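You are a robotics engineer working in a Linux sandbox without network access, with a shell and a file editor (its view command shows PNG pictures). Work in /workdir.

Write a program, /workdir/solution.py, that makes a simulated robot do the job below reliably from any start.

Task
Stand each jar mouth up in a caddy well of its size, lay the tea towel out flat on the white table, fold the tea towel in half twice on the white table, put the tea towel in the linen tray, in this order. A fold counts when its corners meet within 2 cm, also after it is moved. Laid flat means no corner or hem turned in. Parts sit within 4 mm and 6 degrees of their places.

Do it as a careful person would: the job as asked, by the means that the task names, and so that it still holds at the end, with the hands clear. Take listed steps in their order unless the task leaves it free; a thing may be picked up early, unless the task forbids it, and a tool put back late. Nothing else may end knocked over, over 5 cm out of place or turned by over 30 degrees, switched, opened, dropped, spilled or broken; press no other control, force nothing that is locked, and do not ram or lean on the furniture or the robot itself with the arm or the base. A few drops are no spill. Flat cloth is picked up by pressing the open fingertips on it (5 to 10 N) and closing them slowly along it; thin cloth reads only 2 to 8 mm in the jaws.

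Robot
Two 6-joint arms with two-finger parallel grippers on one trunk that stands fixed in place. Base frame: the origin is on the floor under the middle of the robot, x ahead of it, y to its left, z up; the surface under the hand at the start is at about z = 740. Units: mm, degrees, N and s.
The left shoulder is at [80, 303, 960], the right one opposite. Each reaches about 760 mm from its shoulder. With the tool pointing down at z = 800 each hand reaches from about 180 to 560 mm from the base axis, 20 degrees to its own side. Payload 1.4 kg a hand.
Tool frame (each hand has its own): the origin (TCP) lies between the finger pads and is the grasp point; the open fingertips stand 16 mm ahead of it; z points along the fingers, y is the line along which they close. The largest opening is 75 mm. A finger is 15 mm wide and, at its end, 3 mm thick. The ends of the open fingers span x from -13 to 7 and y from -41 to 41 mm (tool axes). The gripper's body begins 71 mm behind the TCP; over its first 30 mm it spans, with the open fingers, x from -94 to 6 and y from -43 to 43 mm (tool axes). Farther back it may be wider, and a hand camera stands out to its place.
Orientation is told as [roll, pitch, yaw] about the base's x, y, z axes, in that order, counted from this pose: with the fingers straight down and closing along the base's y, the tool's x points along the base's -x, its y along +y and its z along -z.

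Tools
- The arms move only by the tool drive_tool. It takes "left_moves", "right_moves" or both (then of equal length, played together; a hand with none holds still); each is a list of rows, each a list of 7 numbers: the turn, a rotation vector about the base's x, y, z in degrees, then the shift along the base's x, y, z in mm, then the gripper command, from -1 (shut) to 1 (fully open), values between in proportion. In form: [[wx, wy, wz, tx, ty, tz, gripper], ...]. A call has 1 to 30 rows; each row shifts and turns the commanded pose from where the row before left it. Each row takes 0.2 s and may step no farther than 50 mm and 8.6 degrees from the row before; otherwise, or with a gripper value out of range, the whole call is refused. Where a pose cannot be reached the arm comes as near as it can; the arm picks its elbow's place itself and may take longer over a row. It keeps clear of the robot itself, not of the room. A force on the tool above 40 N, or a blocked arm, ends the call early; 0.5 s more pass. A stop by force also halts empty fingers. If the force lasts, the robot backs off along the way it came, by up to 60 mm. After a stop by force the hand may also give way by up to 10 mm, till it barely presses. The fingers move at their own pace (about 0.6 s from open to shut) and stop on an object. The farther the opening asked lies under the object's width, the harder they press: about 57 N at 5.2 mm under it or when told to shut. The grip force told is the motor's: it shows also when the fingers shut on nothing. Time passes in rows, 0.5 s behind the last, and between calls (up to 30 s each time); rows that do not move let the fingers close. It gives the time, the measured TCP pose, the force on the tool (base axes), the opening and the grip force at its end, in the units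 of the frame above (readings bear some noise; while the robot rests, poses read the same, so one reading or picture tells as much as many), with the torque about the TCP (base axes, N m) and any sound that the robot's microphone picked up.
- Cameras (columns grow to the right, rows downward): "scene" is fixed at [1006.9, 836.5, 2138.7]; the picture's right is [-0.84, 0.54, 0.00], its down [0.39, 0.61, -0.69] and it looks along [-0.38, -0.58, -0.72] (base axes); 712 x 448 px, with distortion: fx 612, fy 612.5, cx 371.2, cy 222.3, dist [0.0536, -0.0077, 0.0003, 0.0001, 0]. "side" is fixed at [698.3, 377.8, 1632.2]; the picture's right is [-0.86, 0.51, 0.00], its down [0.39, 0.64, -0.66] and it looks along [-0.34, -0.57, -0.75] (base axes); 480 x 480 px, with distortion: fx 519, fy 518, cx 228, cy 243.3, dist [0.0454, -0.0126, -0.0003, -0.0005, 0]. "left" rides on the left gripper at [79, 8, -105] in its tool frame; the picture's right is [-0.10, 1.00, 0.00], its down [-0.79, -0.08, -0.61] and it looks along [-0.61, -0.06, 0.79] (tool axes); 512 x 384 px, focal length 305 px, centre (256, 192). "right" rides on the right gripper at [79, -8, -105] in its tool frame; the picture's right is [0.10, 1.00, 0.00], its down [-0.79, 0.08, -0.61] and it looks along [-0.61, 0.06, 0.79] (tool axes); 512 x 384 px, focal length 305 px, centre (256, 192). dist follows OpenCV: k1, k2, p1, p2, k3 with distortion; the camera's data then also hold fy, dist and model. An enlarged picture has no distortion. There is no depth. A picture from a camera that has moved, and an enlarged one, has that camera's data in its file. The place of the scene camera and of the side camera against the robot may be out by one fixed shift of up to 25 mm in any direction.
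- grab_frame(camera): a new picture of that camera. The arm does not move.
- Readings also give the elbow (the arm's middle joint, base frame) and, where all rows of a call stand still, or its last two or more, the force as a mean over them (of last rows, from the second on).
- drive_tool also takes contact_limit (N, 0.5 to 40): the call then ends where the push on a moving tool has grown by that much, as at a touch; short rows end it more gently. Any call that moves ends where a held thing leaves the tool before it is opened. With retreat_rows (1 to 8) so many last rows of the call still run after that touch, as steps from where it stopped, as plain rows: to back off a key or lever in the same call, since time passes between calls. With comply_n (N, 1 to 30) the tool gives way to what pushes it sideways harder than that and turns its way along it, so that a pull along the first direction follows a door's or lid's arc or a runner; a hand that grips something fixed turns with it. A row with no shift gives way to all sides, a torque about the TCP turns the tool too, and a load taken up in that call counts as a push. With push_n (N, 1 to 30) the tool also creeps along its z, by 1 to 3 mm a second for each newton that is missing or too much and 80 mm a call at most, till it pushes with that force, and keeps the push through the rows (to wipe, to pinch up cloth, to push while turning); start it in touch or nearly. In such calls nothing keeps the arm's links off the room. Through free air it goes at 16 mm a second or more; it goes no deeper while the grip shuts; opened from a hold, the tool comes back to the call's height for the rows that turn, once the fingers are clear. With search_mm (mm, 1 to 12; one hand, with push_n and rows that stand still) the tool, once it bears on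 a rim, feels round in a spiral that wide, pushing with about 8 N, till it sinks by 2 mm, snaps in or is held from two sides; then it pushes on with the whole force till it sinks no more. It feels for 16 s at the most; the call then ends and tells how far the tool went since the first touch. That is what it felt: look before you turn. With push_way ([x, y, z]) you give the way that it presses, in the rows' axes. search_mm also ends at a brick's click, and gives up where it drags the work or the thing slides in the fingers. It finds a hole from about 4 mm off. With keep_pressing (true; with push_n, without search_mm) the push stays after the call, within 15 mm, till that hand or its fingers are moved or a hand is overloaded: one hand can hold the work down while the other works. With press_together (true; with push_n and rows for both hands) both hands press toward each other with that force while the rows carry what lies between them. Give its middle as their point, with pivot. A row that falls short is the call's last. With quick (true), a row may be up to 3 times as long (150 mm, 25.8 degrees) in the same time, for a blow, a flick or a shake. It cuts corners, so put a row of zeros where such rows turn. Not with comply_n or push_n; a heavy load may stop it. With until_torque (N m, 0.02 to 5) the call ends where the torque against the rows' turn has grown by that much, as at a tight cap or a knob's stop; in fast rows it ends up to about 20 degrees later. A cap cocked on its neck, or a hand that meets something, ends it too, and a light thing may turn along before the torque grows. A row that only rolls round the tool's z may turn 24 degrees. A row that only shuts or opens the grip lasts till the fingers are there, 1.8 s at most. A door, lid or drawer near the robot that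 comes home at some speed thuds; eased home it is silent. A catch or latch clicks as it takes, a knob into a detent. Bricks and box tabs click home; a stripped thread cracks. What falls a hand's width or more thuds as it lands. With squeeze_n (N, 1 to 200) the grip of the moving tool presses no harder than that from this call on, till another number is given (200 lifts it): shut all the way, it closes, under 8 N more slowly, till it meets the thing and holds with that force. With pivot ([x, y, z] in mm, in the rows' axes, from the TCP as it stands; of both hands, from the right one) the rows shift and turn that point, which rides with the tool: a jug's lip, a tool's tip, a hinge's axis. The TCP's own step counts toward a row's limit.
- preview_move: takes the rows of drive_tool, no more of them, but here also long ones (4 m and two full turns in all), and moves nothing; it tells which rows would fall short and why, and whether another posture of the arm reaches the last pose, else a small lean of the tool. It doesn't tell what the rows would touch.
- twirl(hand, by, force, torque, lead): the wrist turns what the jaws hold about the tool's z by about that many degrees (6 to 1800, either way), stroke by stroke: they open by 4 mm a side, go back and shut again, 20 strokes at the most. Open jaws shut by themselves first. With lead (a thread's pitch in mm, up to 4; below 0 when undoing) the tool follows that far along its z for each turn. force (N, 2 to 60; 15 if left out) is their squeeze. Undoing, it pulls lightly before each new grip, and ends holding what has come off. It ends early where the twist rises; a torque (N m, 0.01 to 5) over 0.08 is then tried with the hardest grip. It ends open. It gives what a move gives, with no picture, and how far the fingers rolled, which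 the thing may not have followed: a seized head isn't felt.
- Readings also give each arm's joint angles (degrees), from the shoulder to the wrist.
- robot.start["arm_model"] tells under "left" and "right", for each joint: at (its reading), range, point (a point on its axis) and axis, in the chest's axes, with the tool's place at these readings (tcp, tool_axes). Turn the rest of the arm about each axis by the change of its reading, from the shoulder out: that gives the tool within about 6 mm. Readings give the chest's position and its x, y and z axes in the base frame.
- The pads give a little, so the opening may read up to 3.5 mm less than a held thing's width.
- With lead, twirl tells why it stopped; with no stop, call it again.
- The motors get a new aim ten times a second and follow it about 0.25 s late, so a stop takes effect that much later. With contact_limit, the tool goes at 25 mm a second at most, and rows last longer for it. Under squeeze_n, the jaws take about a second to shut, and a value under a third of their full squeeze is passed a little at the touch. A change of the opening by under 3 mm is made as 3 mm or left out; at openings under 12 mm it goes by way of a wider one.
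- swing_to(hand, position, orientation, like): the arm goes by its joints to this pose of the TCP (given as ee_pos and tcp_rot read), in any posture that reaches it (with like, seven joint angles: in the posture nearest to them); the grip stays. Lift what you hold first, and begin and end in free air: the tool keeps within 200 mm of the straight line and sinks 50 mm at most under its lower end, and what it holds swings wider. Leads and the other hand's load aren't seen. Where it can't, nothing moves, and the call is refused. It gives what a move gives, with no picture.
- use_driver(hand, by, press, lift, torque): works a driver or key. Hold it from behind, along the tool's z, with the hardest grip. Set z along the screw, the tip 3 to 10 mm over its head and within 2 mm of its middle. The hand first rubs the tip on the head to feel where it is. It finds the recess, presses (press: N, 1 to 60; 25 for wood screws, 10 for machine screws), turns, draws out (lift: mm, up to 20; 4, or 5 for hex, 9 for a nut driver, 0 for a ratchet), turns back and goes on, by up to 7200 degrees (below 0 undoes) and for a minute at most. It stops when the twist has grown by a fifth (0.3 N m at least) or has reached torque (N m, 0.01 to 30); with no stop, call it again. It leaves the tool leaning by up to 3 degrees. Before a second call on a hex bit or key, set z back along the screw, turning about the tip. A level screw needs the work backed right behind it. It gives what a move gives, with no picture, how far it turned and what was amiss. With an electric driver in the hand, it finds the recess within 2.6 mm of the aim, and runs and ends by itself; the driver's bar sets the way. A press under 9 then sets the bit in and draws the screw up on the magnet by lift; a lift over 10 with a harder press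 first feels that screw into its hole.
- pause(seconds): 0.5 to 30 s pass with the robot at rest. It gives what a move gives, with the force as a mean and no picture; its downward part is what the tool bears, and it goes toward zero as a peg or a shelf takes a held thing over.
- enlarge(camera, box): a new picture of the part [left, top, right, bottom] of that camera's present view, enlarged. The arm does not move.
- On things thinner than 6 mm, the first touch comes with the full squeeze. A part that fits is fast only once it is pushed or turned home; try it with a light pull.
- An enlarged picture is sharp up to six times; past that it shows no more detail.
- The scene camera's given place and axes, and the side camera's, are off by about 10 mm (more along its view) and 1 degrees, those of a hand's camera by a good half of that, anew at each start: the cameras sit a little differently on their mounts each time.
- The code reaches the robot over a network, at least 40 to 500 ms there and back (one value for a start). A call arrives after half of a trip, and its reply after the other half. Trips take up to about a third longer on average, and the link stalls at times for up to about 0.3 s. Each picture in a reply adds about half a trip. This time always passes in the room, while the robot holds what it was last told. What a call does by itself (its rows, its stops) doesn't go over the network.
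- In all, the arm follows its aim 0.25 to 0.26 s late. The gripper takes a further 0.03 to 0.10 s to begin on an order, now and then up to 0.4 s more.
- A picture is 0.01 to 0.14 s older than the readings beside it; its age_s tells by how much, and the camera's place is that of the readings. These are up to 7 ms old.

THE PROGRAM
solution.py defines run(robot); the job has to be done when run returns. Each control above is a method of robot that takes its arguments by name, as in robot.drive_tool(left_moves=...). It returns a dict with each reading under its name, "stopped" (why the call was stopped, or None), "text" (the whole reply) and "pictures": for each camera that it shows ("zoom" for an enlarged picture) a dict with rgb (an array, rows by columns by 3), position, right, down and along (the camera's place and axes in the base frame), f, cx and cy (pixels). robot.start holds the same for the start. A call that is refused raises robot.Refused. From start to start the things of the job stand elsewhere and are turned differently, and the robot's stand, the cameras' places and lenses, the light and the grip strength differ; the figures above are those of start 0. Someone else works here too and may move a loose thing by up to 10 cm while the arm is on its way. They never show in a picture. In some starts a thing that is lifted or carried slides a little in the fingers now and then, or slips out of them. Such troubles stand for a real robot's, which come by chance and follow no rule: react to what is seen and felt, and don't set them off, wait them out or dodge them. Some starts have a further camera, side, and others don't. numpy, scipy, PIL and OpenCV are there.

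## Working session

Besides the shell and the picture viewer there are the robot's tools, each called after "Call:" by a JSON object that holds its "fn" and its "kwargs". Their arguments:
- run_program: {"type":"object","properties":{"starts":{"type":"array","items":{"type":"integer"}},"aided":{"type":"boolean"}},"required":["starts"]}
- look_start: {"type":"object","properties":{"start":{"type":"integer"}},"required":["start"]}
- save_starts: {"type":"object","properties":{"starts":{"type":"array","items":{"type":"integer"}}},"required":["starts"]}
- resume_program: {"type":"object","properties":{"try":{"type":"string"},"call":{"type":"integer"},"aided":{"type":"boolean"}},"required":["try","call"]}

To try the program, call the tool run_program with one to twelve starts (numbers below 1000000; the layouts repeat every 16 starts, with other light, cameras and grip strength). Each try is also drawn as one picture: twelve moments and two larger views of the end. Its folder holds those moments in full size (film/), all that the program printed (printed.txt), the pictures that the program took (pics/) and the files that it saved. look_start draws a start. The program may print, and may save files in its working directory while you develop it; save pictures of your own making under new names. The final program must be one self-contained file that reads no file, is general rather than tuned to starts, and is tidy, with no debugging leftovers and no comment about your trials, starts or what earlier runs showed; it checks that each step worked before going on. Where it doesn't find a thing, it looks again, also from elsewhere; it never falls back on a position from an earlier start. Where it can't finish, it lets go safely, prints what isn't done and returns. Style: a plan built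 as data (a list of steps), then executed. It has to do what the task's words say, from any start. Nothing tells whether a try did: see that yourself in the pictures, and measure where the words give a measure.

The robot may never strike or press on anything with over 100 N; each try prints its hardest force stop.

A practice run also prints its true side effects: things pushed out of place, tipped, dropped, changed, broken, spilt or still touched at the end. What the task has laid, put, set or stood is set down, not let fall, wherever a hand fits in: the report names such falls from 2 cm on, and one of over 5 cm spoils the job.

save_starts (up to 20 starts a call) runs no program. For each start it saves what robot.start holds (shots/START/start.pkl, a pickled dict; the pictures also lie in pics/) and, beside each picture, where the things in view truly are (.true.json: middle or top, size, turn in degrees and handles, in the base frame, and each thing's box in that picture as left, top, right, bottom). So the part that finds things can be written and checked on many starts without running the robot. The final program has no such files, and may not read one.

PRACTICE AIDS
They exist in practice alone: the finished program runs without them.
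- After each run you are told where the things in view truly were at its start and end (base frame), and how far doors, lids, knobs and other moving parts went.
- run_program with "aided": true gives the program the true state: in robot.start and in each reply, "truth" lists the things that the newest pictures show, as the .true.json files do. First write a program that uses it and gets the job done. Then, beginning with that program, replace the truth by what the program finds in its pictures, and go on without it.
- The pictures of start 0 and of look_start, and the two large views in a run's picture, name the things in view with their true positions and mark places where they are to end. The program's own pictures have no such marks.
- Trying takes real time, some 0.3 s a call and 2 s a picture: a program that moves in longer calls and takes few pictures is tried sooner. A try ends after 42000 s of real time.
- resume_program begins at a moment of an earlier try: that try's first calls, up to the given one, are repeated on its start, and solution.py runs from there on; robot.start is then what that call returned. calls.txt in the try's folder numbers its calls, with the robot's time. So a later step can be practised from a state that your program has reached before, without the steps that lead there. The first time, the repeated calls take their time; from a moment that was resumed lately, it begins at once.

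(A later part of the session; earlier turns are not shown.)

View /workdir/runs/014_start9/hauls.png

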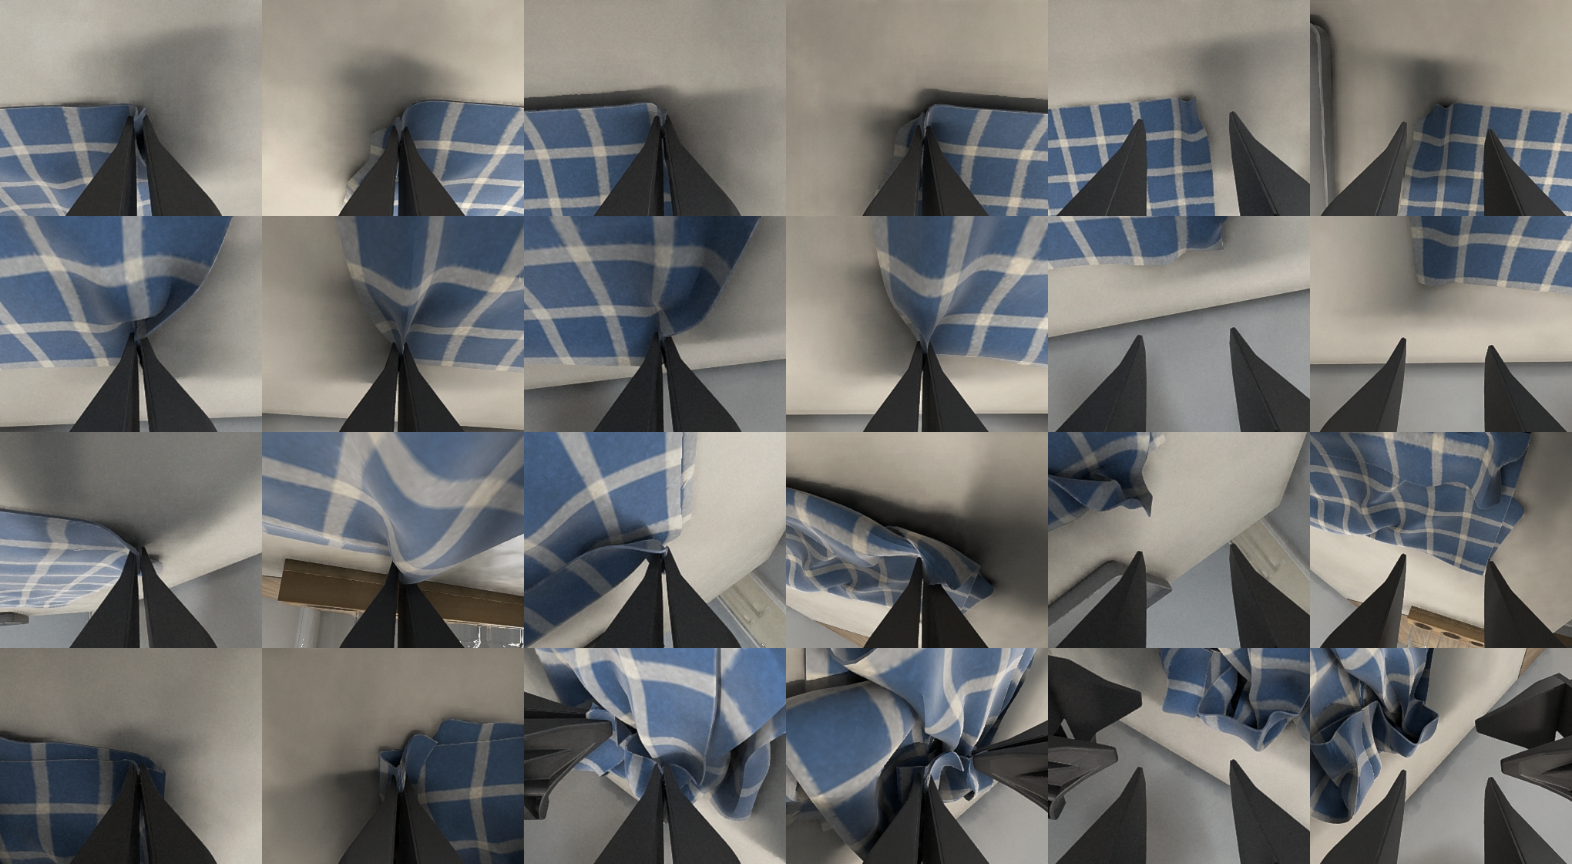

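View /workdir/view/a.png

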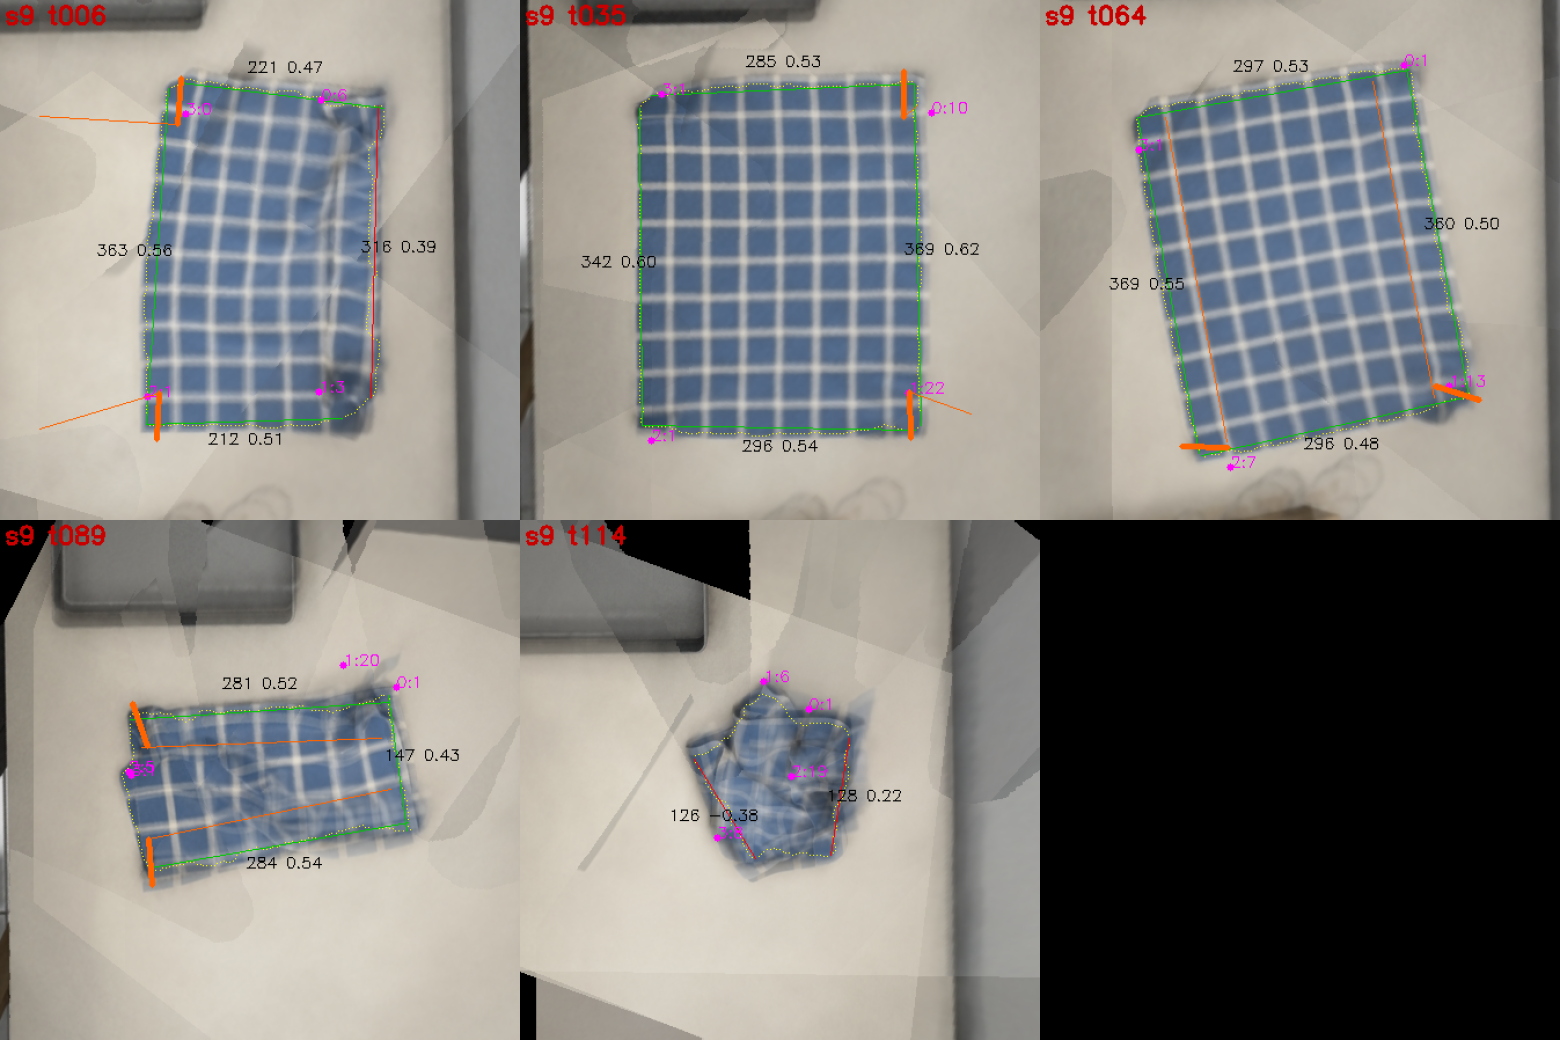

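```bash
cd /workdir && ls runs/014_start9/film; sed -n 355,385p runs/014_start9/calls.txt | cut -c1-150; sed -n 64,90p runs/014_start9/calls.txt | cut -c1-120; ls runs/014_start9/pics | grep png | tr '\n' ' '
```

```text
00_568s.png
01_599s.png
02_599s.png
03_635s.png
04_671s.png
05_671s.png
06_707s.png
07_707s.png
08_745s.png
09_784s.png
10_784s.png
11_799s.png
355 697.4 s enlarge
356 697.5 s grab_frame
357 706.7 s drive_tool
358 710.9 s drive_tool
359 716.9 s drive_tool
360 719.3 s drive_tool
361 720.3 s drive_tool
362 722.2 s drive_tool
363 724.5 s drive_tool
364 724.6 s grab_frame
365 724.7 s grab_frame
366 732.8 s drive_tool
367 733.8 s drive_tool
368 734.7 s drive_tool
369 735.7 s drive_tool
370 735.7 s grab_frame
371 735.8 s grab_frame
372 737.7 s drive_tool
373 740.7 s drive_tool
374 740.8 s grab_frame
375 740.9 s grab_frame
376 745.0 s drive_tool
377 745.0 s grab_frame
378 750.5 s drive_tool
379 750.5 s grab_frame
380 750.6 s enlarge
381 750.8 s enlarge
382 760.5 s drive_tool
383 764.7 s drive_tool
384 768.0 s drive_tool
385 770.2 s drive_tool
64 118.4 s drive_tool
65 118.4 s grab_frame
66 120.8 s drive_tool
67 121.8 s drive_tool
68 127.1 s drive_tool
69 127.2 s grab_frame
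70 127.4 s grab_frame
71 128.9 s drive_tool
72 130.0 s drive_tool
73 132.0 s drive_tool
74 133.9 s drive_tool
75 134.9 s drive_tool
76 135.9 s drive_tool
77 136.8 s drive_tool
78 137.9 s drive_tool
79 139.7 s drive_tool
80 142.0 s drive_tool
81 144.6 s drive_tool
82 148.3 s drive_tool
83 151.9 s drive_tool
84 152.0 s grab_frame
85 154.4 s drive_tool
86 155.8 s drive_tool
87 158.2 s drive_tool
88 160.6 s drive_tool
89 160.7 s grab_frame
90 164.1 s drive_tool
337_side.png 339_left.png 341_right.png 342_zoom.png 343_side.png 354_left.png 355_right.png 362_left.png 363_right.png 366_left.png 367_right.png 369_left.png 372_right.png 373_zoom.png 374_side.png 384_left.png 385_right.png 393_left.png 394_right.png 397_left.png 398_right.png 400_left.png 402_right.png 403_zoom.png 404_side.png 413_left.png 414_right.png 419_left.png 420_right.png 423_left.png 424_right.png 427_left.png 429_right.png 430_zoom.png 431_zoom.png 440_left.png 441_right.png 446_left.png 447_right.png 450_left.png 451_right.png 453_left.png 455_right.png 456_zoom.png 457_zoom.png 
```

```bash
cd /workdir/runs/014_start9 && python3 ../../dev/mont.py 3 390 pics/419_left.png pics/420_right.png pics/427_left.png pics/429_right.png pics/430_zoom.png pics/431_zoom.png
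```

```text
(no output)
```

View /workdir/view/a.png

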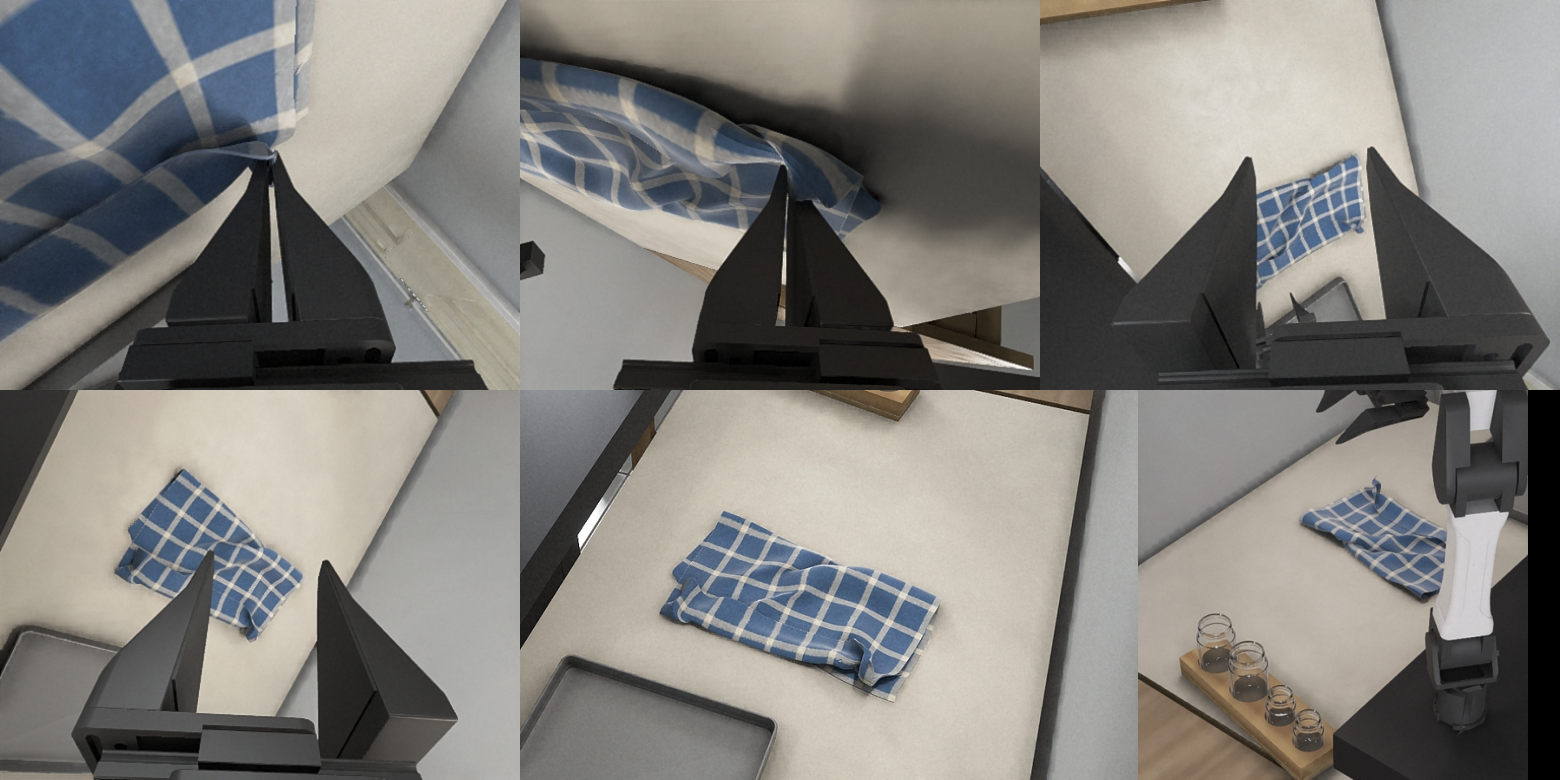

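```bash
cd /workdir
cat > /tmp/e.py <<'E'
import sys; sys.path.insert(0,'dev'); from ed import *
between('72_towel_haul.py','@dataclass','def canted_attitude','''@dataclass
class Pinch:
    """How the fingers take up cloth.

    They come down this far open, with their middle `lead` outward of the point at which they meet.
    `strictness` tells how much the direction in which they close matters.
    """
    opening: float
    lead: float
    strictness: float
    force: float = 2.0


CORNER_PINCH, TIP_PINCH, CREASE_PINCH = Pinch(50, 25, 3.0), Pinch(50, 25, 0.5), Pinch(36, 0, 6.0)


@dataclass
class Pull:
    """What one hand does with the towel.

    The fingers meet at the first point of the track, let go at its last point and then move on by
    `sweep`. `outward` is the heading of the line of the fingers that is wanted at each point.
    """
    arm: Arm
    track: np.ndarray
    outward: np.ndarray
    sweep: np.ndarray


''')
s=open('src/72_towel_haul.py').read()
s=s.replace('PINCH_OPENING, PINCH_FORCE = 50.0, 2.0\n','').replace('PINCH_OPENING','self.kind.opening').replace('PINCH_FORCE','self.kind.force').replace('pull.strictness','self.kind.strictness')
s=s.replace('def __init__(self, station, pulls, stretching=False):\n','def __init__(self, station, pulls, kind, stretching=False):\n        self.kind = kind\n')
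s=s.replace("beyond = pull.track[-1] + pull.sweep\n","spot, beyond = pull.track[0] + self.kind.lead * heading(pull.outward[0]), pull.track[-1] + pull.sweep\n").replace('[pull.spot + HOVER * UP, pull.spot,','[spot + HOVER * UP, spot,')
s=s.replace('(tool[:, 1] @ (pull.track[0] - pull.spot))','(tool[:, 1] @ heading(pull.outward[0])) * -self.kind.lead')
open('src/72_towel_haul.py','w').write(s)
between('74_towel_steps.py','def spreads(','def hem_grips','''def lays(station, grips, outwards, along, size, kind, span=None):
    """Ways to pinch the towel at some points, lift it and lay it down with the held line leading.

    The cloth comes to lie left of that line, which runs `along`, and is expected to have this size,
    along the line and across it. With a `span`, two hands pull it taut and part by that much at most.
    """
    half, hang, options = np.array(size[::-1]) / 2, size[1] - GRIP_INWARD, []
    places = (grips - grips.mean(axis=0)) @ along
    parted = places * span / np.ptp(places) if span else places
    outline = rectangle_outline(half + [DRAG / 2, 0], 0, 40, None, 0).points - [DRAG / 2, 0, 0]
    for arms in itertools.permutations(station.arms, len(grips)):
        reaches = {arm: np.array([[x, y] for x in (half[0], -half[0], 20 - half[0] - DRAG)]) for arm, y in zip(arms, parted)}
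        pick = sum(3 * np.exp(-reach_margin(station.room, arm, grip) / 15) for arm, grip in zip(arms, grips))
        for cost, middle, axes in best_places(station.room, outline, reaches, 5):
            way, turn = axes[:, 0], wrap(bearing(axes[:, 1]) - bearing(along))
            track = laying_track(grips.mean(axis=0), middle + (hang - half[0]) * way, way, hang)
            turns, is_past_top = np.interp(np.arange(len(track)), [1, TOP], [0, turn]), np.arange(len(track)) > TOP
            line = heading(bearing(along) + turns)
            crossed = (line @ unit(arms[0].base - arms[-1].base)).max()
            pulls = [Pull(arm, track + line * np.where(is_past_top, late, early)[:, None], bearing(outward) + turns,
                          12 * way + 6 * np.sign(late) * line[-1] + 10 * UP)
                     for arm, outward, early, late in zip(arms, outwards, places, parted)]
            options.append((pick + cost + abs(turn) + np.exp(5 * crossed), pulls, kind, bool(span)))
    return options


def creases(station, corners, sides, hands):
    """Ways to fold the towel by lifting it along the middle line that is parallel to one of some sides."""
    options = []
    for side in sides:
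        first, second, third, fourth = np.roll(corners, -side, axis=0)
        start, end = (first + fourth) / 2, (second + third) / 2
        along = unit(end - start)
        grips = np.array([start + 14 * along, end - 14 * along] if hands == 2 else [(start + end) / 2])
        options += lays(station, grips, [left_of(along)] * hands, along, (norm(end - start), norm(third - second) / 2), CREASE_PINCH)
    return options


''')
sub('74_towel_steps.py',('spreads(station, grips, (-along, along), size[0] - 2 * GRIP_ALONG + 30, size, 3.0)','lays(station, grips, (-along, along), unit(grips[1] - grips[0]), size, CORNER_PINCH, size[0] - 2 * GRIP_ALONG + 30)'),
('''for option in spreads(
        station, grips[order], outwards[order], TOWEL_LENGTH + 40, (TOWEL_LENGTH + 50, TOWEL_WIDTH), 0.5)]''','''for option in lays(
        station, grips[order], outwards[order], unit(grips[order[1]] - grips[order[0]]),
        (TOWEL_LENGTH + 50, TOWEL_WIDTH), TIP_PINCH, TOWEL_LENGTH + 40)]'''))
between('74_towel_steps.py','def folds(','def side_lengths','''def folds(station, corners, sides, height, hands=2, inset=28, sweep=35):
    """Ways to fold one of some sides over onto the opposite one."""
    options = []
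    for side, arms in itertools.product(sides, itertools.permutations(station.arms, hands)):
        first, second, third, fourth = np.roll(corners, -side, axis=0)
        pulls, cost, edge = [], 0, 16 / norm(second - first)
        for arm, share in zip(arms, (edge, 1 - edge) if hands == 2 else [0.5]):
            start, end = first + share * (second - first), fourth + share * (third - fourth)
            way = unit(end - start)
            track = folding_track(start + inset * way, end - (inset + 5) * way, height)
            pulls.append(Pull(arm, track, np.full(len(track), bearing(-way)), sweep * way + 3 * UP))
            cost += 3 * np.exp(-reach_margin(station.room, arm, track[[0, -1]]) / 15).sum()
        options.append((cost, pulls, Pinch(40, 20, 6.0)))
    return options


''')
sub('/workdir/dev/tw.py',('u=p.arm.pose[1][:,1]*PINCH_OPENING/2; cv2.line(im,P(p.spot-u),P(p.spot+u)','u=p.arm.pose[1][:,1]*haul.kind.opening/2; s=p.track[0]+haul.kind.lead*heading(p.outward[0]); cv2.line(im,P(s-u),P(s+u)'))
E
python3 /tmp/e.py
cat >> dev/tw.py <<'E'
def slow_film(robot,st,h,name,cam='scene'):
    """runs a haul point by point with a picture from a fixed camera at each"""
    pts=np.vstack([p.track for p in h.pulls]+[st.last_towel.outline]); ims=[]
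    def shot():
        v=st.look(st.cameras[cam],surroundings(pts,25)); a=list(h.paths)[0]; w=st.look(st.cameras[a.name])
        im=np.zeros((640,400,3),np.uint8); k=min(400/v.rgb.shape[1],340/v.rgb.shape[0]); x=cv2.resize(v.rgb,None,fx=k,fy=k,interpolation=cv2.INTER_AREA); im[:x.shape[0],:x.shape[1]]=x[:340,:400]; im[340:]=cv2.resize(w.rgb,(400,300))
        ims.append(im[...,::-1]); r=ims+[0*im]*(-len(ims)%4); cv2.imwrite(name,np.vstack([np.hstack(r[i:i+4]) for i in range(0,len(r),4)])); say('   ',a.tip.round(),towel_truth(st,robot).round().astype(int).tolist())
    h.approach(); h.pinch(); n=len(h.pulls[0].track); last=SUBSTEPS+1
    for k in ([2,3,4,5,6,7] if n==7 else [2,3,5,8,9,11]):
        h.advance(last+1,k*SUBSTEPS); last=k*SUBSTEPS; shot()
    h.rig.settle(h.postures(last),3,tries=2); h.rig.set_jaws(dict.fromkeys(h.paths,h.kind.opening)); shot(); h.release(); shot()
E
cat > dev/x_r3.py <<'E'
def experiment(robot):
    st=restore(robot,'/workdir/runs/010_start9/t292.pk'); film_hauls(robot,st); trace_see(robot,st)
    tw=see_towel(st); h=next_spread(st,tw,np.zeros((0,3))); h.run(); tw=see_towel(st); save(st,tw.tag)
    q=tw.corners(); h=best_haul(st,creases(st,q,np.argsort(side_lengths(q))[2:],2)); slow_film(robot,st,h,'f1.png'); tw=see_towel(st); save(st,tw.tag)
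    q=tw.corners(); h=best_haul(st,creases(st,q,np.argsort(side_lengths(q))[:2],1)); slow_film(robot,st,h,'f2.png'); tw=see_towel(st); save(st,tw.tag)
E
python3 build.py x_r3.py
python3 - <<'E'
s=open('dev/t27.py').read(); s=s[:s.index('for s in range(4):')]+'''
for s in range(4):
  for f in (lambda q,s,n:creases(st,q,[s],n),lambda q,s,n:folds(st,q,[s],15,n)):
    h=best_haul(st,f(q,s,2)); print(s,h and show_haul(h))
    if h:
        ang(h); r=np.roll(q,-s,0); r[0]=(r[0]+r[3])/2; r[1]=(r[1]+r[2])/2
        for n in (1,2):
            h=best_haul(st,f(r,1,n)+f(r,3,n)); print('  ',n,h and show_haul(h))
'''
open('dev/t27.py','w').write(s)
E
python3 dev/t27.py
```

```text
2469 lines
c3.2 gap144 l [412 147]>[283 189] r [ 430 -138]>[ 283 -148] 4.593507528305054
    left z [[0.2, 0.0, -1.0], [0.6, -0.0, -0.8], [-0.3, 0.0, -0.9]] y [94. 90.]
    right z [[0.2, 0.0, -1.0], [0.6, -0.0, -0.8], [-0.3, 0.0, -0.9]] y [94. 90.]
[[ 271.27  210.    740.  ]
 [ 271.27 -170.    740.  ]
 [ 571.27 -170.    740.  ]
 [ 571.27  210.    740.  ]]
0 c0.7 gap154 l [421 196]>[297 176] r [ 421 -155]>[ 297 -175]
    left z [[0.0, -0.0, -1.0], [-0.0, -0.2, -1.0], [-0.0, -0.2, -1.0]] y [-0. -0.]
    right z [[0.0, 0.2, -1.0], [0.0, 0.2, -1.0], [0.0, 0.2, -1.0]] y [180. 180.]
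   1 c0.4 gap999 l [496  20]>[391 198]
   2 None
0 c0.8 gap89 l [299 194]>[538 194] r [ 299 -153]>[ 538 -153]
    left z [[0.0, -0.0, -1.0], [0.0, -0.0, -1.0], [0.0, -0.0, -1.0]] y [ 0. -0.]
    right z [[0.0, 0.0, -1.0], [0.0, 0.0, -1.0], [0.0, 0.0, -1.0]] y [-180.  180.]
   1 c1.3 gap999 l [496 182]>[ 496 -136]
   2 None
1 None
1 c24.5 gap16 l [ 287 -141]>[287 177] r [ 555 -141]>[555 177]
    left z [[-0.2, -0.1, -1.0], [-0.2, -0.0, -1.0], [-0.2, -0.0, -1.0]] y [120.  90.]
    right z [[0.3, 0.1, -0.9], [0.3, 0.7, -0.6], [0.5, 0.7, -0.5]] y [105. 105.]
   1 c0.5 gap999 l [299 115]>[538 115]
   2 c3.0 gap30 l [299 194]>[538 194] r [299  36]>[538  36]
2 c0.5 gap109 r [ 421 -155]>[ 473 -144] l [421 196]>[534 202]
    right z [[0.0, 0.0, -1.0], [0.0, 0.0, -1.0], [0.0, 0.0, -1.0]] y [180. 170.]
    left z [[0.0, -0.0, -1.0], [0.0, -0.0, -1.0], [-0.0, -0.0, -1.0]] y [ -0. -10.]
   1 c0.5 gap999 r [346  20]>[ 339 -161]
   2 None
2 c0.9 gap162 r [ 543 -153]>[ 304 -153] l [543 194]>[304 194]
    right z [[0.0, 0.2, -1.0], [0.0, 0.2, -1.0], [0.0, 0.2, -1.0]] y [180. 180.]
    left z [[-0.0, -0.2, -1.0], [-0.0, -0.2, -1.0], [-0.0, -0.2, -1.0]] y [-0. -0.]
   1 c0.7 gap999 l [346 182]>[ 346 -136]
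   2 None
3 None
3 c25.6 gap20 l [555 182]>[ 555 -136] r [287 182]>[ 287 -136]
    left z [[0.3, -0.0, -0.9], [0.6, -0.2, -0.7], [0.6, -0.2, -0.7]] y [90. 90.]
    right z [[-0.4, 0.4, -0.9], [-0.0, 0.0, -1.0], [-0.1, -0.2, -1.0]] y [-135. -105.]
   1 c0.6 gap999 r [299 -74]>[538 -74]
   2 c2.3 gap56 r [ 543 -153]>[ 304 -153] l [543   4]>[304   4]
```

```bash
cd /workdir && cat > dev/x_r3.py <<'E'
def experiment(robot):
    st=restore(robot,'/workdir/runs/010_start9/t292.pk'); film_hauls(robot,st); trace_see(robot,st)
    f=(lambda q,s,n:creases(st,q,s,n)) if '015' in os.getcwd() else (lambda q,s,n:folds(st,q,s,20,n))
    tw=see_towel(st); h=next_spread(st,tw,np.zeros((0,3))); h.run(); tw=see_towel(st); save(st,tw.tag)
    q=tw.corners(); h=best_haul(st,f(q,np.argsort(side_lengths(q))[2:],2)); slow_film(robot,st,h,'f1.png'); tw=see_towel(st,tw.points[::60]); save(st,tw.tag)
    q=tw.corners(); h=best_haul(st,f(q,np.argsort(side_lengths(q))[:2],1)); slow_film(robot,st,h,'f2.png'); tw=see_towel(st,tw.points[::60]); save(st,tw.tag)
E
python3 build.py x_r3.py
```

```text
2470 lines
```

Call:
{"fn": "resume_program", "kwargs": {"try": "010_start9", "call": 292, "aided": true}}

```text
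start 9: the program ran to its end; ended at 666 s after 43 calls; force stops 0; side effects: wj towel is still touched; picture: runs/015_start9/film.png
truly, at the start (base frame, mm): jar caddy middle [341.0, 380.0, 757.0], turned -100.0 degrees; small washed jar middle [348.0, 146.0, 773.0], turned -1.0 degrees; small washed jar middle [639.0, 257.0, 773.0], turned -112.0 degrees; large washed jar middle [497.0, 218.0, 787.0], turned 13.0 degrees; large washed jar middle [301.0, 229.0, 787.0], turned -15.0 degrees; tea towel middle [419.0, -26.0, 761.0], its own corners [[428.0, -3.0, 743.0], [353.0, -140.0, 756.0], [407.0, -29.0, 787.0], [479.0, 79.0, 741.0]], 23% lying open; white table top [442.0, -35.0, 740.0], turned 90.0 degrees; tray top [342.0, -355.0, 744.0], turned -90.0 degrees; linen tray middle [342.0, -355.0, 752.0], turned -90.0 degrees
truly, at the end (base frame, mm): jar caddy middle [340.0, 381.0, 757.0], turned -101.0 degrees; small washed jar middle [233.0, 400.0, 783.0], turned 33.0 degrees; small washed jar middle [292.0, 389.0, 783.0], turned -24.0 degrees; large washed jar middle [362.0, 377.0, 797.0], turned 22.0 degrees; large washed jar middle [439.0, 362.0, 797.0], turned 50.0 degrees; tea towel middle [421.0, 15.0, 742.0], its own corners [[577.0, -171.0, 743.0], [542.0, 208.0, 751.0], [280.0, 212.0, 741.0], [296.0, -158.0, 741.0]], 91% lying open; white table top [442.0, -35.0, 740.0], turned 90.0 degrees; tray top [342.0, -355.0, 744.0], turned -90.0 degrees; linen tray middle [342.0, -355.0, 752.0], turned -90.0 degrees; pipe lamp leaflet middle [437.0, -250.0, 543.0], turned -90.0 degrees
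```

Call:
{"fn": "resume_program", "kwargs": {"try": "010_start9", "call": 292, "aided": true}}

```text
start 9: the program ran to its end; ended at 669 s after 49 calls; force stops 0; side effects: wj towel is still touched; picture: runs/016_start9/film.png
truly, at the start (base frame, mm): jar caddy middle [341.0, 380.0, 757.0], turned -100.0 degrees; small washed jar middle [348.0, 146.0, 773.0], turned -1.0 degrees; small washed jar middle [639.0, 257.0, 773.0], turned -112.0 degrees; large washed jar middle [497.0, 218.0, 787.0], turned 13.0 degrees; large washed jar middle [301.0, 229.0, 787.0], turned -15.0 degrees; tea towel middle [419.0, -26.0, 761.0], its own corners [[428.0, -3.0, 743.0], [353.0, -140.0, 756.0], [407.0, -29.0, 787.0], [479.0, 79.0, 741.0]], 23% lying open; white table top [442.0, -35.0, 740.0], turned 90.0 degrees; tray top [342.0, -355.0, 744.0], turned -90.0 degrees; linen tray middle [342.0, -355.0, 752.0], turned -90.0 degrees
truly, at the end (base frame, mm): jar caddy middle [340.0, 381.0, 757.0], turned -101.0 degrees; small washed jar middle [233.0, 400.0, 783.0], turned 33.0 degrees; small washed jar middle [292.0, 389.0, 783.0], turned -24.0 degrees; large washed jar middle [362.0, 377.0, 797.0], turned 22.0 degrees; large washed jar middle [439.0, 362.0, 797.0], turned 50.0 degrees; tea towel middle [422.0, 16.0, 742.0], its own corners [[541.0, -151.0, 768.0], [572.0, 195.0, 752.0], [266.0, 209.0, 741.0], [289.0, -153.0, 741.0]], 94% lying open; white table top [442.0, -35.0, 740.0], turned 90.0 degrees; tray top [342.0, -355.0, 744.0], turned -90.0 degrees; linen tray middle [342.0, -355.0, 752.0], turned -90.0 degrees; pipe lamp leaflet middle [437.0, -250.0, 543.0], turned -90.0 degrees
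```

```bash
cd /workdir; cat runs/015_start9/out.txt runs/016_start9/out.txt | grep -v SAVED | sed 's/array//g; s/\. *,/,/g'
```

```text
[6 573s r17 c4] see_towel ('t006', 'area 0.75 seen 1.00', 'sides', ([379, 224, 341, 253.]), 'true', ([312, 195, 375, 152.]), ([6, 4, 1, 1.]), 'err', ([50, 65,  9, 23.]), 0.77)
[15 601s r123 c9] pinch ('c3.2 gap146 l [412 147]>[283 189] r [ 430 -140]>[ 283 -148]', [(2.5, 20.8, ([-3,  4,  0.])), (2.3, 52.9, ([  4, -12,   1.]))])
[17 609s r206 c9] advance (313, 308, [2.5, 2.2])
[18 611s r223 c9] advance (338, 326, [2.5, 2.2])
[22 617s r291 c10] carry ([(2.5, ([ 0, -7, -0.])), (2.2, ([ 2,  8, -1.]))], [[573, -190, 743], [580, 192, 751], [277, 181, 757], [282, -137, 743]])
[26 621s r312 c10] release ([[573, -190, 743], [580, 192, 751], [273, 198, 741], [285, -153, 741]], 0.97)
[32 633s r353 c13] see_towel ('t032', 'area 0.98 seen 1.00', 'sides', ([298, 376, 303, 370.]), 'true', ([382, 307, 351, 291.]), ([ 3, 11,  1,  1.]), 'err', ([13,  3,  8, 22.]), 0.97)
[43 666s r497 c19] pinch TROUBLE a move fell short: stopped in row 4 (left hand): the held thing left the tool; the commanded pose is now the measured one
Traceback (most recent call last):
  File "solution.py", line 2386, in run
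    try: experiment(SPY)
         ~~~~~~~~~~^^^^^
  File "solution.py", line 2468, in experiment
    q=tw.corners(); h=best_haul(st,f(q,np.argsort(side_lengths(q))[2:],2)); slow_film(robot,st,h,'f1.png'); tw=see_towel(st,tw.points[::60]); save(st,tw.tag)
                                                                            ~~~~~~~~~^^^^^^^^^^^^^^^^^^^^^
  File "solution.py", line 2460, in slow_film
    h.approach(); h.pinch(); n=len(h.pulls[0].track); last=SUBSTEPS+1
                  ~~~~~~~^^
  File "solution.py", line 2375, in g
    try: r=f(*a,**k)
           ~^^^^^^^^
  File "solution.py", line 2151, in pinch
    rig.send(aims, self.kind.opening * np.([1, 0.75, 0.5, 0.25, 0, 0]))
    ~~~~~~~~^^^^^^^^^^^^^^^^^^^^^^^^^^^^^^^^^^^^^^^^^^^^^^^^^^^^^^^^^^^^^^^^
  File "solution.py", line 332, in send
    raise Trouble(f"a move fell short: {fault}")
sol.Trouble: a move fell short: stopped in row 4 (left hand): the held thing left the tool; the commanded pose is now the measured one

[43 666s r497 c19] END maxrss 302
[6 573s r22 c4] see_towel ('t006', 'area 0.75 seen 1.00', 'sides', ([379, 225, 342, 252.]), 'true', ([312, 195, 375, 152.]), ([6, 4, 1, 1.]), 'err', ([51, 65,  9, 23.]), 0.77)
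[17 603s r149 c10] pinch ('c3.2 gap148 l [414 149]>[283 189] r [ 430 -140]>[ 283 -148]', [(2.3, 37.0, ([-2,  5,  0.])), (2.3, 53.3, ([  3, -10,   1.]))])
[19 611s r214 c10] advance (314, 311, [2.3, 2.3])
[20 613s r227 c10] advance (338, 325, [2.3, 2.3])
[25 620s r297 c10] carry ([(2.3, ([ 1, -8, -0.])), (2.3, ([1, 7, 1.]))], [[581, -177, 745], [568, 205, 751], [273, 180, 760], [284, -136, 743]])
[29 624s r314 c10] release ([[581, -177, 746], [568, 205, 751], [263, 193, 744], [286, -151, 741]], 0.97)
[35 636s r347 c13] see_towel ('t035', 'area 0.97 seen 1.00', 'sides', ([366, 299, 378, 300.]), 'true', ([383, 305, 345, 297.]), ([ 6, 11,  4,  1.]), 'err', ([12,  4, 11, 18.]), 0.97)
[46 664s r461 c17] pinch ('c0.8 gap108 r [ 542 -154]>[ 304 -147] l [537 190]>[298 188]', [(3.6, 11.7, ([9, 2, 0.])), (0.7, 3.5, ([16, -3, -2.]))])
[49 669s r510 c17] advance TROUBLE a move fell short: stopped in row 4 (left hand): the held thing left the tool; the commanded pose is now the measured one
Traceback (most recent call last):
  File "solution.py", line 2386, in run
    try: experiment(SPY)
         ~~~~~~~~~~^^^^^
  File "solution.py", line 2468, in experiment
    q=tw.corners(); h=best_haul(st,f(q,np.argsort(side_lengths(q))[2:],2)); slow_film(robot,st,h,'f1.png'); tw=see_towel(st,tw.points[::60]); save(st,tw.tag)
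                                                                            ~~~~~~~~~^^^^^^^^^^^^^^^^^^^^^
  File "solution.py", line 2462, in slow_film
    h.advance(last+1,k*SUBSTEPS); last=k*SUBSTEPS; shot()
    ~~~~~~~~~^^^^^^^^^^^^^^^^^^^
  File "solution.py", line 2375, in g
    try: r=f(*a,**k)
           ~^^^^^^^^
  File "solution.py", line 2155, in advance
    self.rig.follow({arm: path[first:last + 1] for arm, path in self.paths.items()}, speed, rest=2)
    ~~~~~~~~~~~~~~~^^^^^^^^^^^^^^^^^^^^^^^^^^^^^^^^^^^^^^^^^^^^^^^^^^^^^^^^^^^^^^^^^^^^^^^^^^^^^^^^
  File "solution.py", line 358, in follow
    self.send(aims)
    ~~~~~~~~~^^^^^^
  File "solution.py", line 332, in send
    raise Trouble(f"a move fell short: {fault}")
sol.Trouble: a move fell short: stopped in row 4 (left hand): the held thing left the tool; the commanded pose is now the measured one

[49 669s r510 c17] END maxrss 302
```

```bash
cd /workdir && cat > dev/t28.py <<'E'
from lg import *
run=sys.argv[1]; L=load(run,False)
for i in range(int(sys.argv[2]),min(int(sys.argv[3]),len(L))):
    n,k,r=L[i]
    if 'left_ee_pos' in r: print(i,n,len(k.get('left_moves',k.get('right_moves',[]))),r['time'],*[(r[h+'_ee_pos'],r[h+'_tcp_rot'],r[h+'_ft_force'][2],r[h+'_width'],r[h+'_grip_force']) for h in('left','right')],(r['stopped'] or '')[:30])
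E
python3 dev/t28.py 015_start9 36 44; python3 dev/t28.py 016_start9 39 50; cat runs/015_start9/calls.txt | tail -3
```

```text
36 drive_tool 7 657.0 ([419.0, 188.1, 766.8], [-1.6, -1.4, -91.6], 1.2, 36.3, 0.1) ([420.0, -146.3, 771.4], [-1.5, -1.3, 86.2], 1.8, 36.1, 0.1) 
37 drive_tool 2 658.0 ([425.5, 189.2, 770.9], [-1.4, -1.0, -91.4], 0.5, 36.3, 0.0) ([416.6, -147.6, 768.1], [-1.4, -0.9, 87.0], 0.4, 36.1, 0.0) 
38 drive_tool 2 659.0 ([421.9, 192.4, 768.4], [-1.9, -1.0, -91.2], -0.8, 36.3, 0.0) ([416.3, -145.9, 771.0], [-1.0, -1.0, 86.7], -0.9, 36.1, 0.2) 
39 drive_tool 2 659.9 ([424.6, 191.5, 768.9], [-1.5, -1.5, -91.5], -1.4, 36.3, 0.1) ([415.9, -146.0, 771.1], [-0.9, -1.0, 86.7], -0.7, 36.1, 0.0) 
40 drive_tool 7 661.9 ([419.3, 191.1, 754.6], [-1.6, -0.5, -91.5], 7.0, 36.3, 0.0) ([416.4, -147.7, 756.7], [-0.7, -0.9, 86.3], 10.0, 36.0, 0.0) 
41 drive_tool 6 664.0 ([420.1, 191.3, 755.4], [-1.3, -0.2, -91.5], 3.0, 12.2, 0.0) ([418.2, -147.5, 758.0], [-1.2, -1.0, 86.4], 3.7, 9.4, 0.7) stopped in row 4 (left hand): 
42 swing_to 0 665.2 ([420.3, 191.2, 755.6], [-1.3, -0.2, -91.6], 2.4, 8.8, 1.4) ([418.1, -147.4, 758.3], [-1.2, -0.9, 86.4], 1.1, 9.4, 0.4) 
43 swing_to 0 666.0 ([420.3, 191.5, 755.7], [-1.3, -0.2, -91.5], 2.4, 8.8, 1.3) ([418.2, -147.4, 758.3], [-1.2, -0.9, 86.4], 1.7, 9.4, 0.7) 
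39 drive_tool 7 657.0 ([559.0, 195.7, 773.2], [0.0, -2.0, -89.2], 1.2, 40.0, 0.0) ([571.7, -143.0, 773.7], [-2.4, -11.3, 87.3], 0.4, 40.0, 0.0) 
40 drive_tool 2 658.0 ([553.8, 196.2, 773.6], [-1.7, -0.9, -89.4], 1.4, 40.0, 0.1) ([559.0, -145.4, 762.6], [0.2, -10.5, 86.9], -0.9, 40.0, 0.0) 
41 drive_tool 2 659.0 ([553.3, 196.3, 773.6], [-1.8, -0.9, -89.4], 0.8, 40.0, 0.0) ([562.4, -147.8, 769.7], [-0.5, -10.8, 86.5], -1.1, 40.0, 0.1) 
42 drive_tool 2 659.9 ([549.1, 199.2, 762.5], [-2.4, -1.1, -89.0], -1.4, 40.0, 0.0) ([572.1, -145.6, 784.6], [-2.6, -11.6, 86.8], -0.6, 40.0, 0.1) 
43 drive_tool 9 662.3 ([558.4, 195.9, 755.7], [-0.4, -1.9, -88.9], 4.6, 40.0, 0.1) ([568.4, -146.7, 758.9], [-1.8, -11.3, 86.7], 4.7, 40.0, 0.1) 
44 drive_tool 6 664.1 ([552.4, 195.1, 755.7], [1.9, -2.5, -89.0], 5.5, 0.7, 3.5) ([556.2, -145.4, 759.1], [-2.6, -12.2, 87.2], 8.3, 3.6, 11.7) 
47 drive_tool 8 667.6 ([525.4, 197.3, 768.9], [-1.8, -1.4, -89.1], -0.4, 0.1, 0.1) ([539.5, -144.3, 771.2], [-0.9, -10.8, 86.9], 0.8, 1.8, 53.0) stopped in row 4 (left hand): 
48 swing_to 0 668.4 ([525.4, 197.4, 768.8], [-1.8, -1.3, -89.1], 0.2, 0.1, 0.1) ([539.7, -144.4, 771.2], [-0.9, -10.8, 86.9], 0.2, 1.8, 53.1) 
49 swing_to 0 669.1 ([525.4, 198.0, 768.8], [-1.8, -1.3, -89.0], 0.5, 0.1, 0.0) ([539.7, -144.4, 771.1], [-0.9, -10.8, 86.9], 0.5, 1.8, 53.2) 
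333 664.0 s drive_tool
334 665.2 s swing_to
335 666.0 s swing_to
```

View /workdir/runs/016_start9/hauls.png

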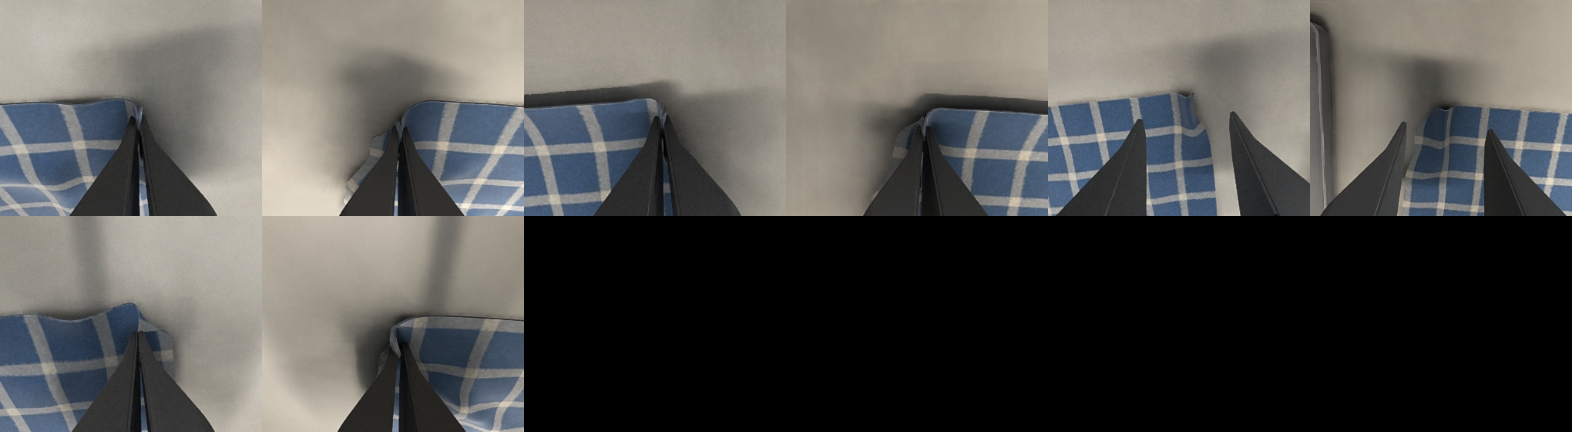

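```bash
cd /workdir && grep -h TRIAL runs/011_start9/out.txt runs/012_start9/out.txt | cut -c1-150; cat > dev/t29.py <<'E'
from lg import *
from sol import *
st,known=pickle.load(open('runs/010_start9/t292.pk','rb')); run=sys.argv[1]; L=load(run,False); P={a:a.forward(a.aim) for a in st.arms}
for i,(n,k,r) in enumerate(L):
    if 'left_ee_pos' not in r: continue
    for a in st.arms:
        old,oa=a.read,a.aim; a.take(r); p,R=P[a]; rows=k.get(a.name+'_moves',[])
        for row in rows: p=p+row[3:6]; R=from_rotvec(np.radians(row[:3]))@R
        P[a]=p,R; a.aim=a.inverse(p,R)
        if rows and a.name==sys.argv[2] and int(sys.argv[3])<=i<=int(sys.argv[4]): print(i,len(rows),'dAim',(a.aim-oa)[:5]/DEG,'dRead',(a.read-old)[:5]/DEG,'lag',(a.aim-a.read)[:5]/DEG,'band',a.dead_band(a.read)[:5]/DEG)
E
python3 dev/t29.py 016_start9 right 38 44;  python3 dev/t29.py 016_start9 left 38 43; python3 dev/t29.py 016_start9 left 11 17
```

```text
39 7 dAim [ 4.4   7.96 -3.36 -2.34 11.49] dRead [ 3.98  8.16 -4.4  -1.68  9.73] lag [ 0.27  0.27  1.22 -0.7   0.71] band [0.23 1.25 0.71 0.96 0.68]
40 2 dAim [ 0.   -2.78  3.   -0.   -1.55] dRead [ 0.13 -0.22  2.9  -0.03 -0.18] lag [ 0.14 -2.29  1.32 -0.67 -0.66] band [0.23 1.25 0.7  0.96 0.68]
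41 2 dAim [-0.99 -0.76 -2.12  1.52 -0.  ] dRead [-0.38 -0.78 -0.07  0.06 -0.01] lag [-0.47 -2.27 -0.73  0.78 -0.64] band [0.23 1.25 0.7  0.96 0.68]
42 2 dAim [-0.14  0.   -0.99  0.16  0.  ] dRead [-0.1  -0.38 -2.57  0.74  0.01] lag [-0.52 -1.89  0.84  0.2  -0.65] band [0.23 1.25 0.71 0.96 0.68]
43 9 dAim [ 0.19  5.27  3.45 -4.44 -0.32] dRead [ 0.01  1.16  3.5  -3.82 -0.01] lag [-0.33  2.21  0.79 -0.43 -0.96] band [0.23 1.25 0.7  0.96 0.68]
44 6 dAim [ 0.74 -7.38 14.81 -7.55  0.05] dRead [ 0.37 -6.5  12.97 -7.54 -0.55] lag [ 0.04  1.33  2.64 -0.43 -0.36] band [0.23 1.23 0.7  0.96 0.68]
38 22 dAim [-69.48  99.91 -76.07  -4.31   9.74] dRead [-69.44  98.79 -75.07  -3.18   9.77] lag [ 0.08  1.05 -0.92 -0.29  0.53] band [0.19 1.09 1.3  0.82 0.57]
39 7 dAim [ -3.44   7.99  -1.85  -3.58 -11.04] dRead [-3.01  6.73  0.25 -4.94 -9.7 ] lag [-0.35  2.31 -3.02  1.07 -0.82] band [0.19 1.1  1.29 0.82 0.57]
40 2 dAim [-0.18  1.1  -1.8   3.54 -0.21] dRead [-0.29  1.46 -2.81  3.3  -0.56] lag [-0.24  1.95 -2.01  1.32 -0.47] band [0.19 1.1  1.28 0.82 0.57]
42 2 dAim [ 0.78 -2.65  3.06 -2.85  1.51] dRead [ 0.31 -0.44  3.4  -2.45  0.37] lag [ 0.22 -0.21 -2.46  0.88  0.65] band [0.19 1.1  1.28 0.82 0.57]
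43 9 dAim [ 0.12  3.63  0.45 -3.48  0.53] dRead [-0.01  0.88 -0.38 -2.66  0.18] lag [ 0.35  2.54 -1.64  0.06  0.99] band [0.19 1.1  1.28 0.82 0.57]
11 2 dAim [ 0.29  0.   -2.45  1.51 -0.  ] dRead [ 0.15  0.1  -1.01  0.24  0.05] lag [ 0.63  1.01 -0.9   0.65  0.53] band [0.19 0.95 1.19 0.82 0.57]
12 2 dAim [0.15 0.   2.3  0.   0.  ] dRead [ 0.19 -0.11  0.66  0.43 -0.03] lag [0.59 1.12 0.74 0.22 0.56] band [0.19 0.95 1.19 0.82 0.57]
13 2 dAim [-0.    0.08 -2.11 -1.74 -0.  ] dRead [ 0.22  0.11 -0.8  -0.42  0.09] lag [ 0.36  1.09 -0.56 -1.1   0.47] band [0.19 0.95 1.19 0.82 0.57]
14 7 dAim [-1.19  2.83  3.18 -2.82 -1.37] dRead [-0.55  1.78  1.27 -2.   -0.23] lag [-0.27  2.14  1.35 -1.92 -0.68] band [0.19 0.95 1.17 0.82 0.57]
15 6 dAim [-3.36  1.74 -3.23  1.73 -0.5 ] dRead [-3.24  1.1  -2.    0.3  -1.23] lag [-0.4   2.77  0.12 -0.49  0.06] band [0.19 0.96 1.18 0.82 0.57]
```

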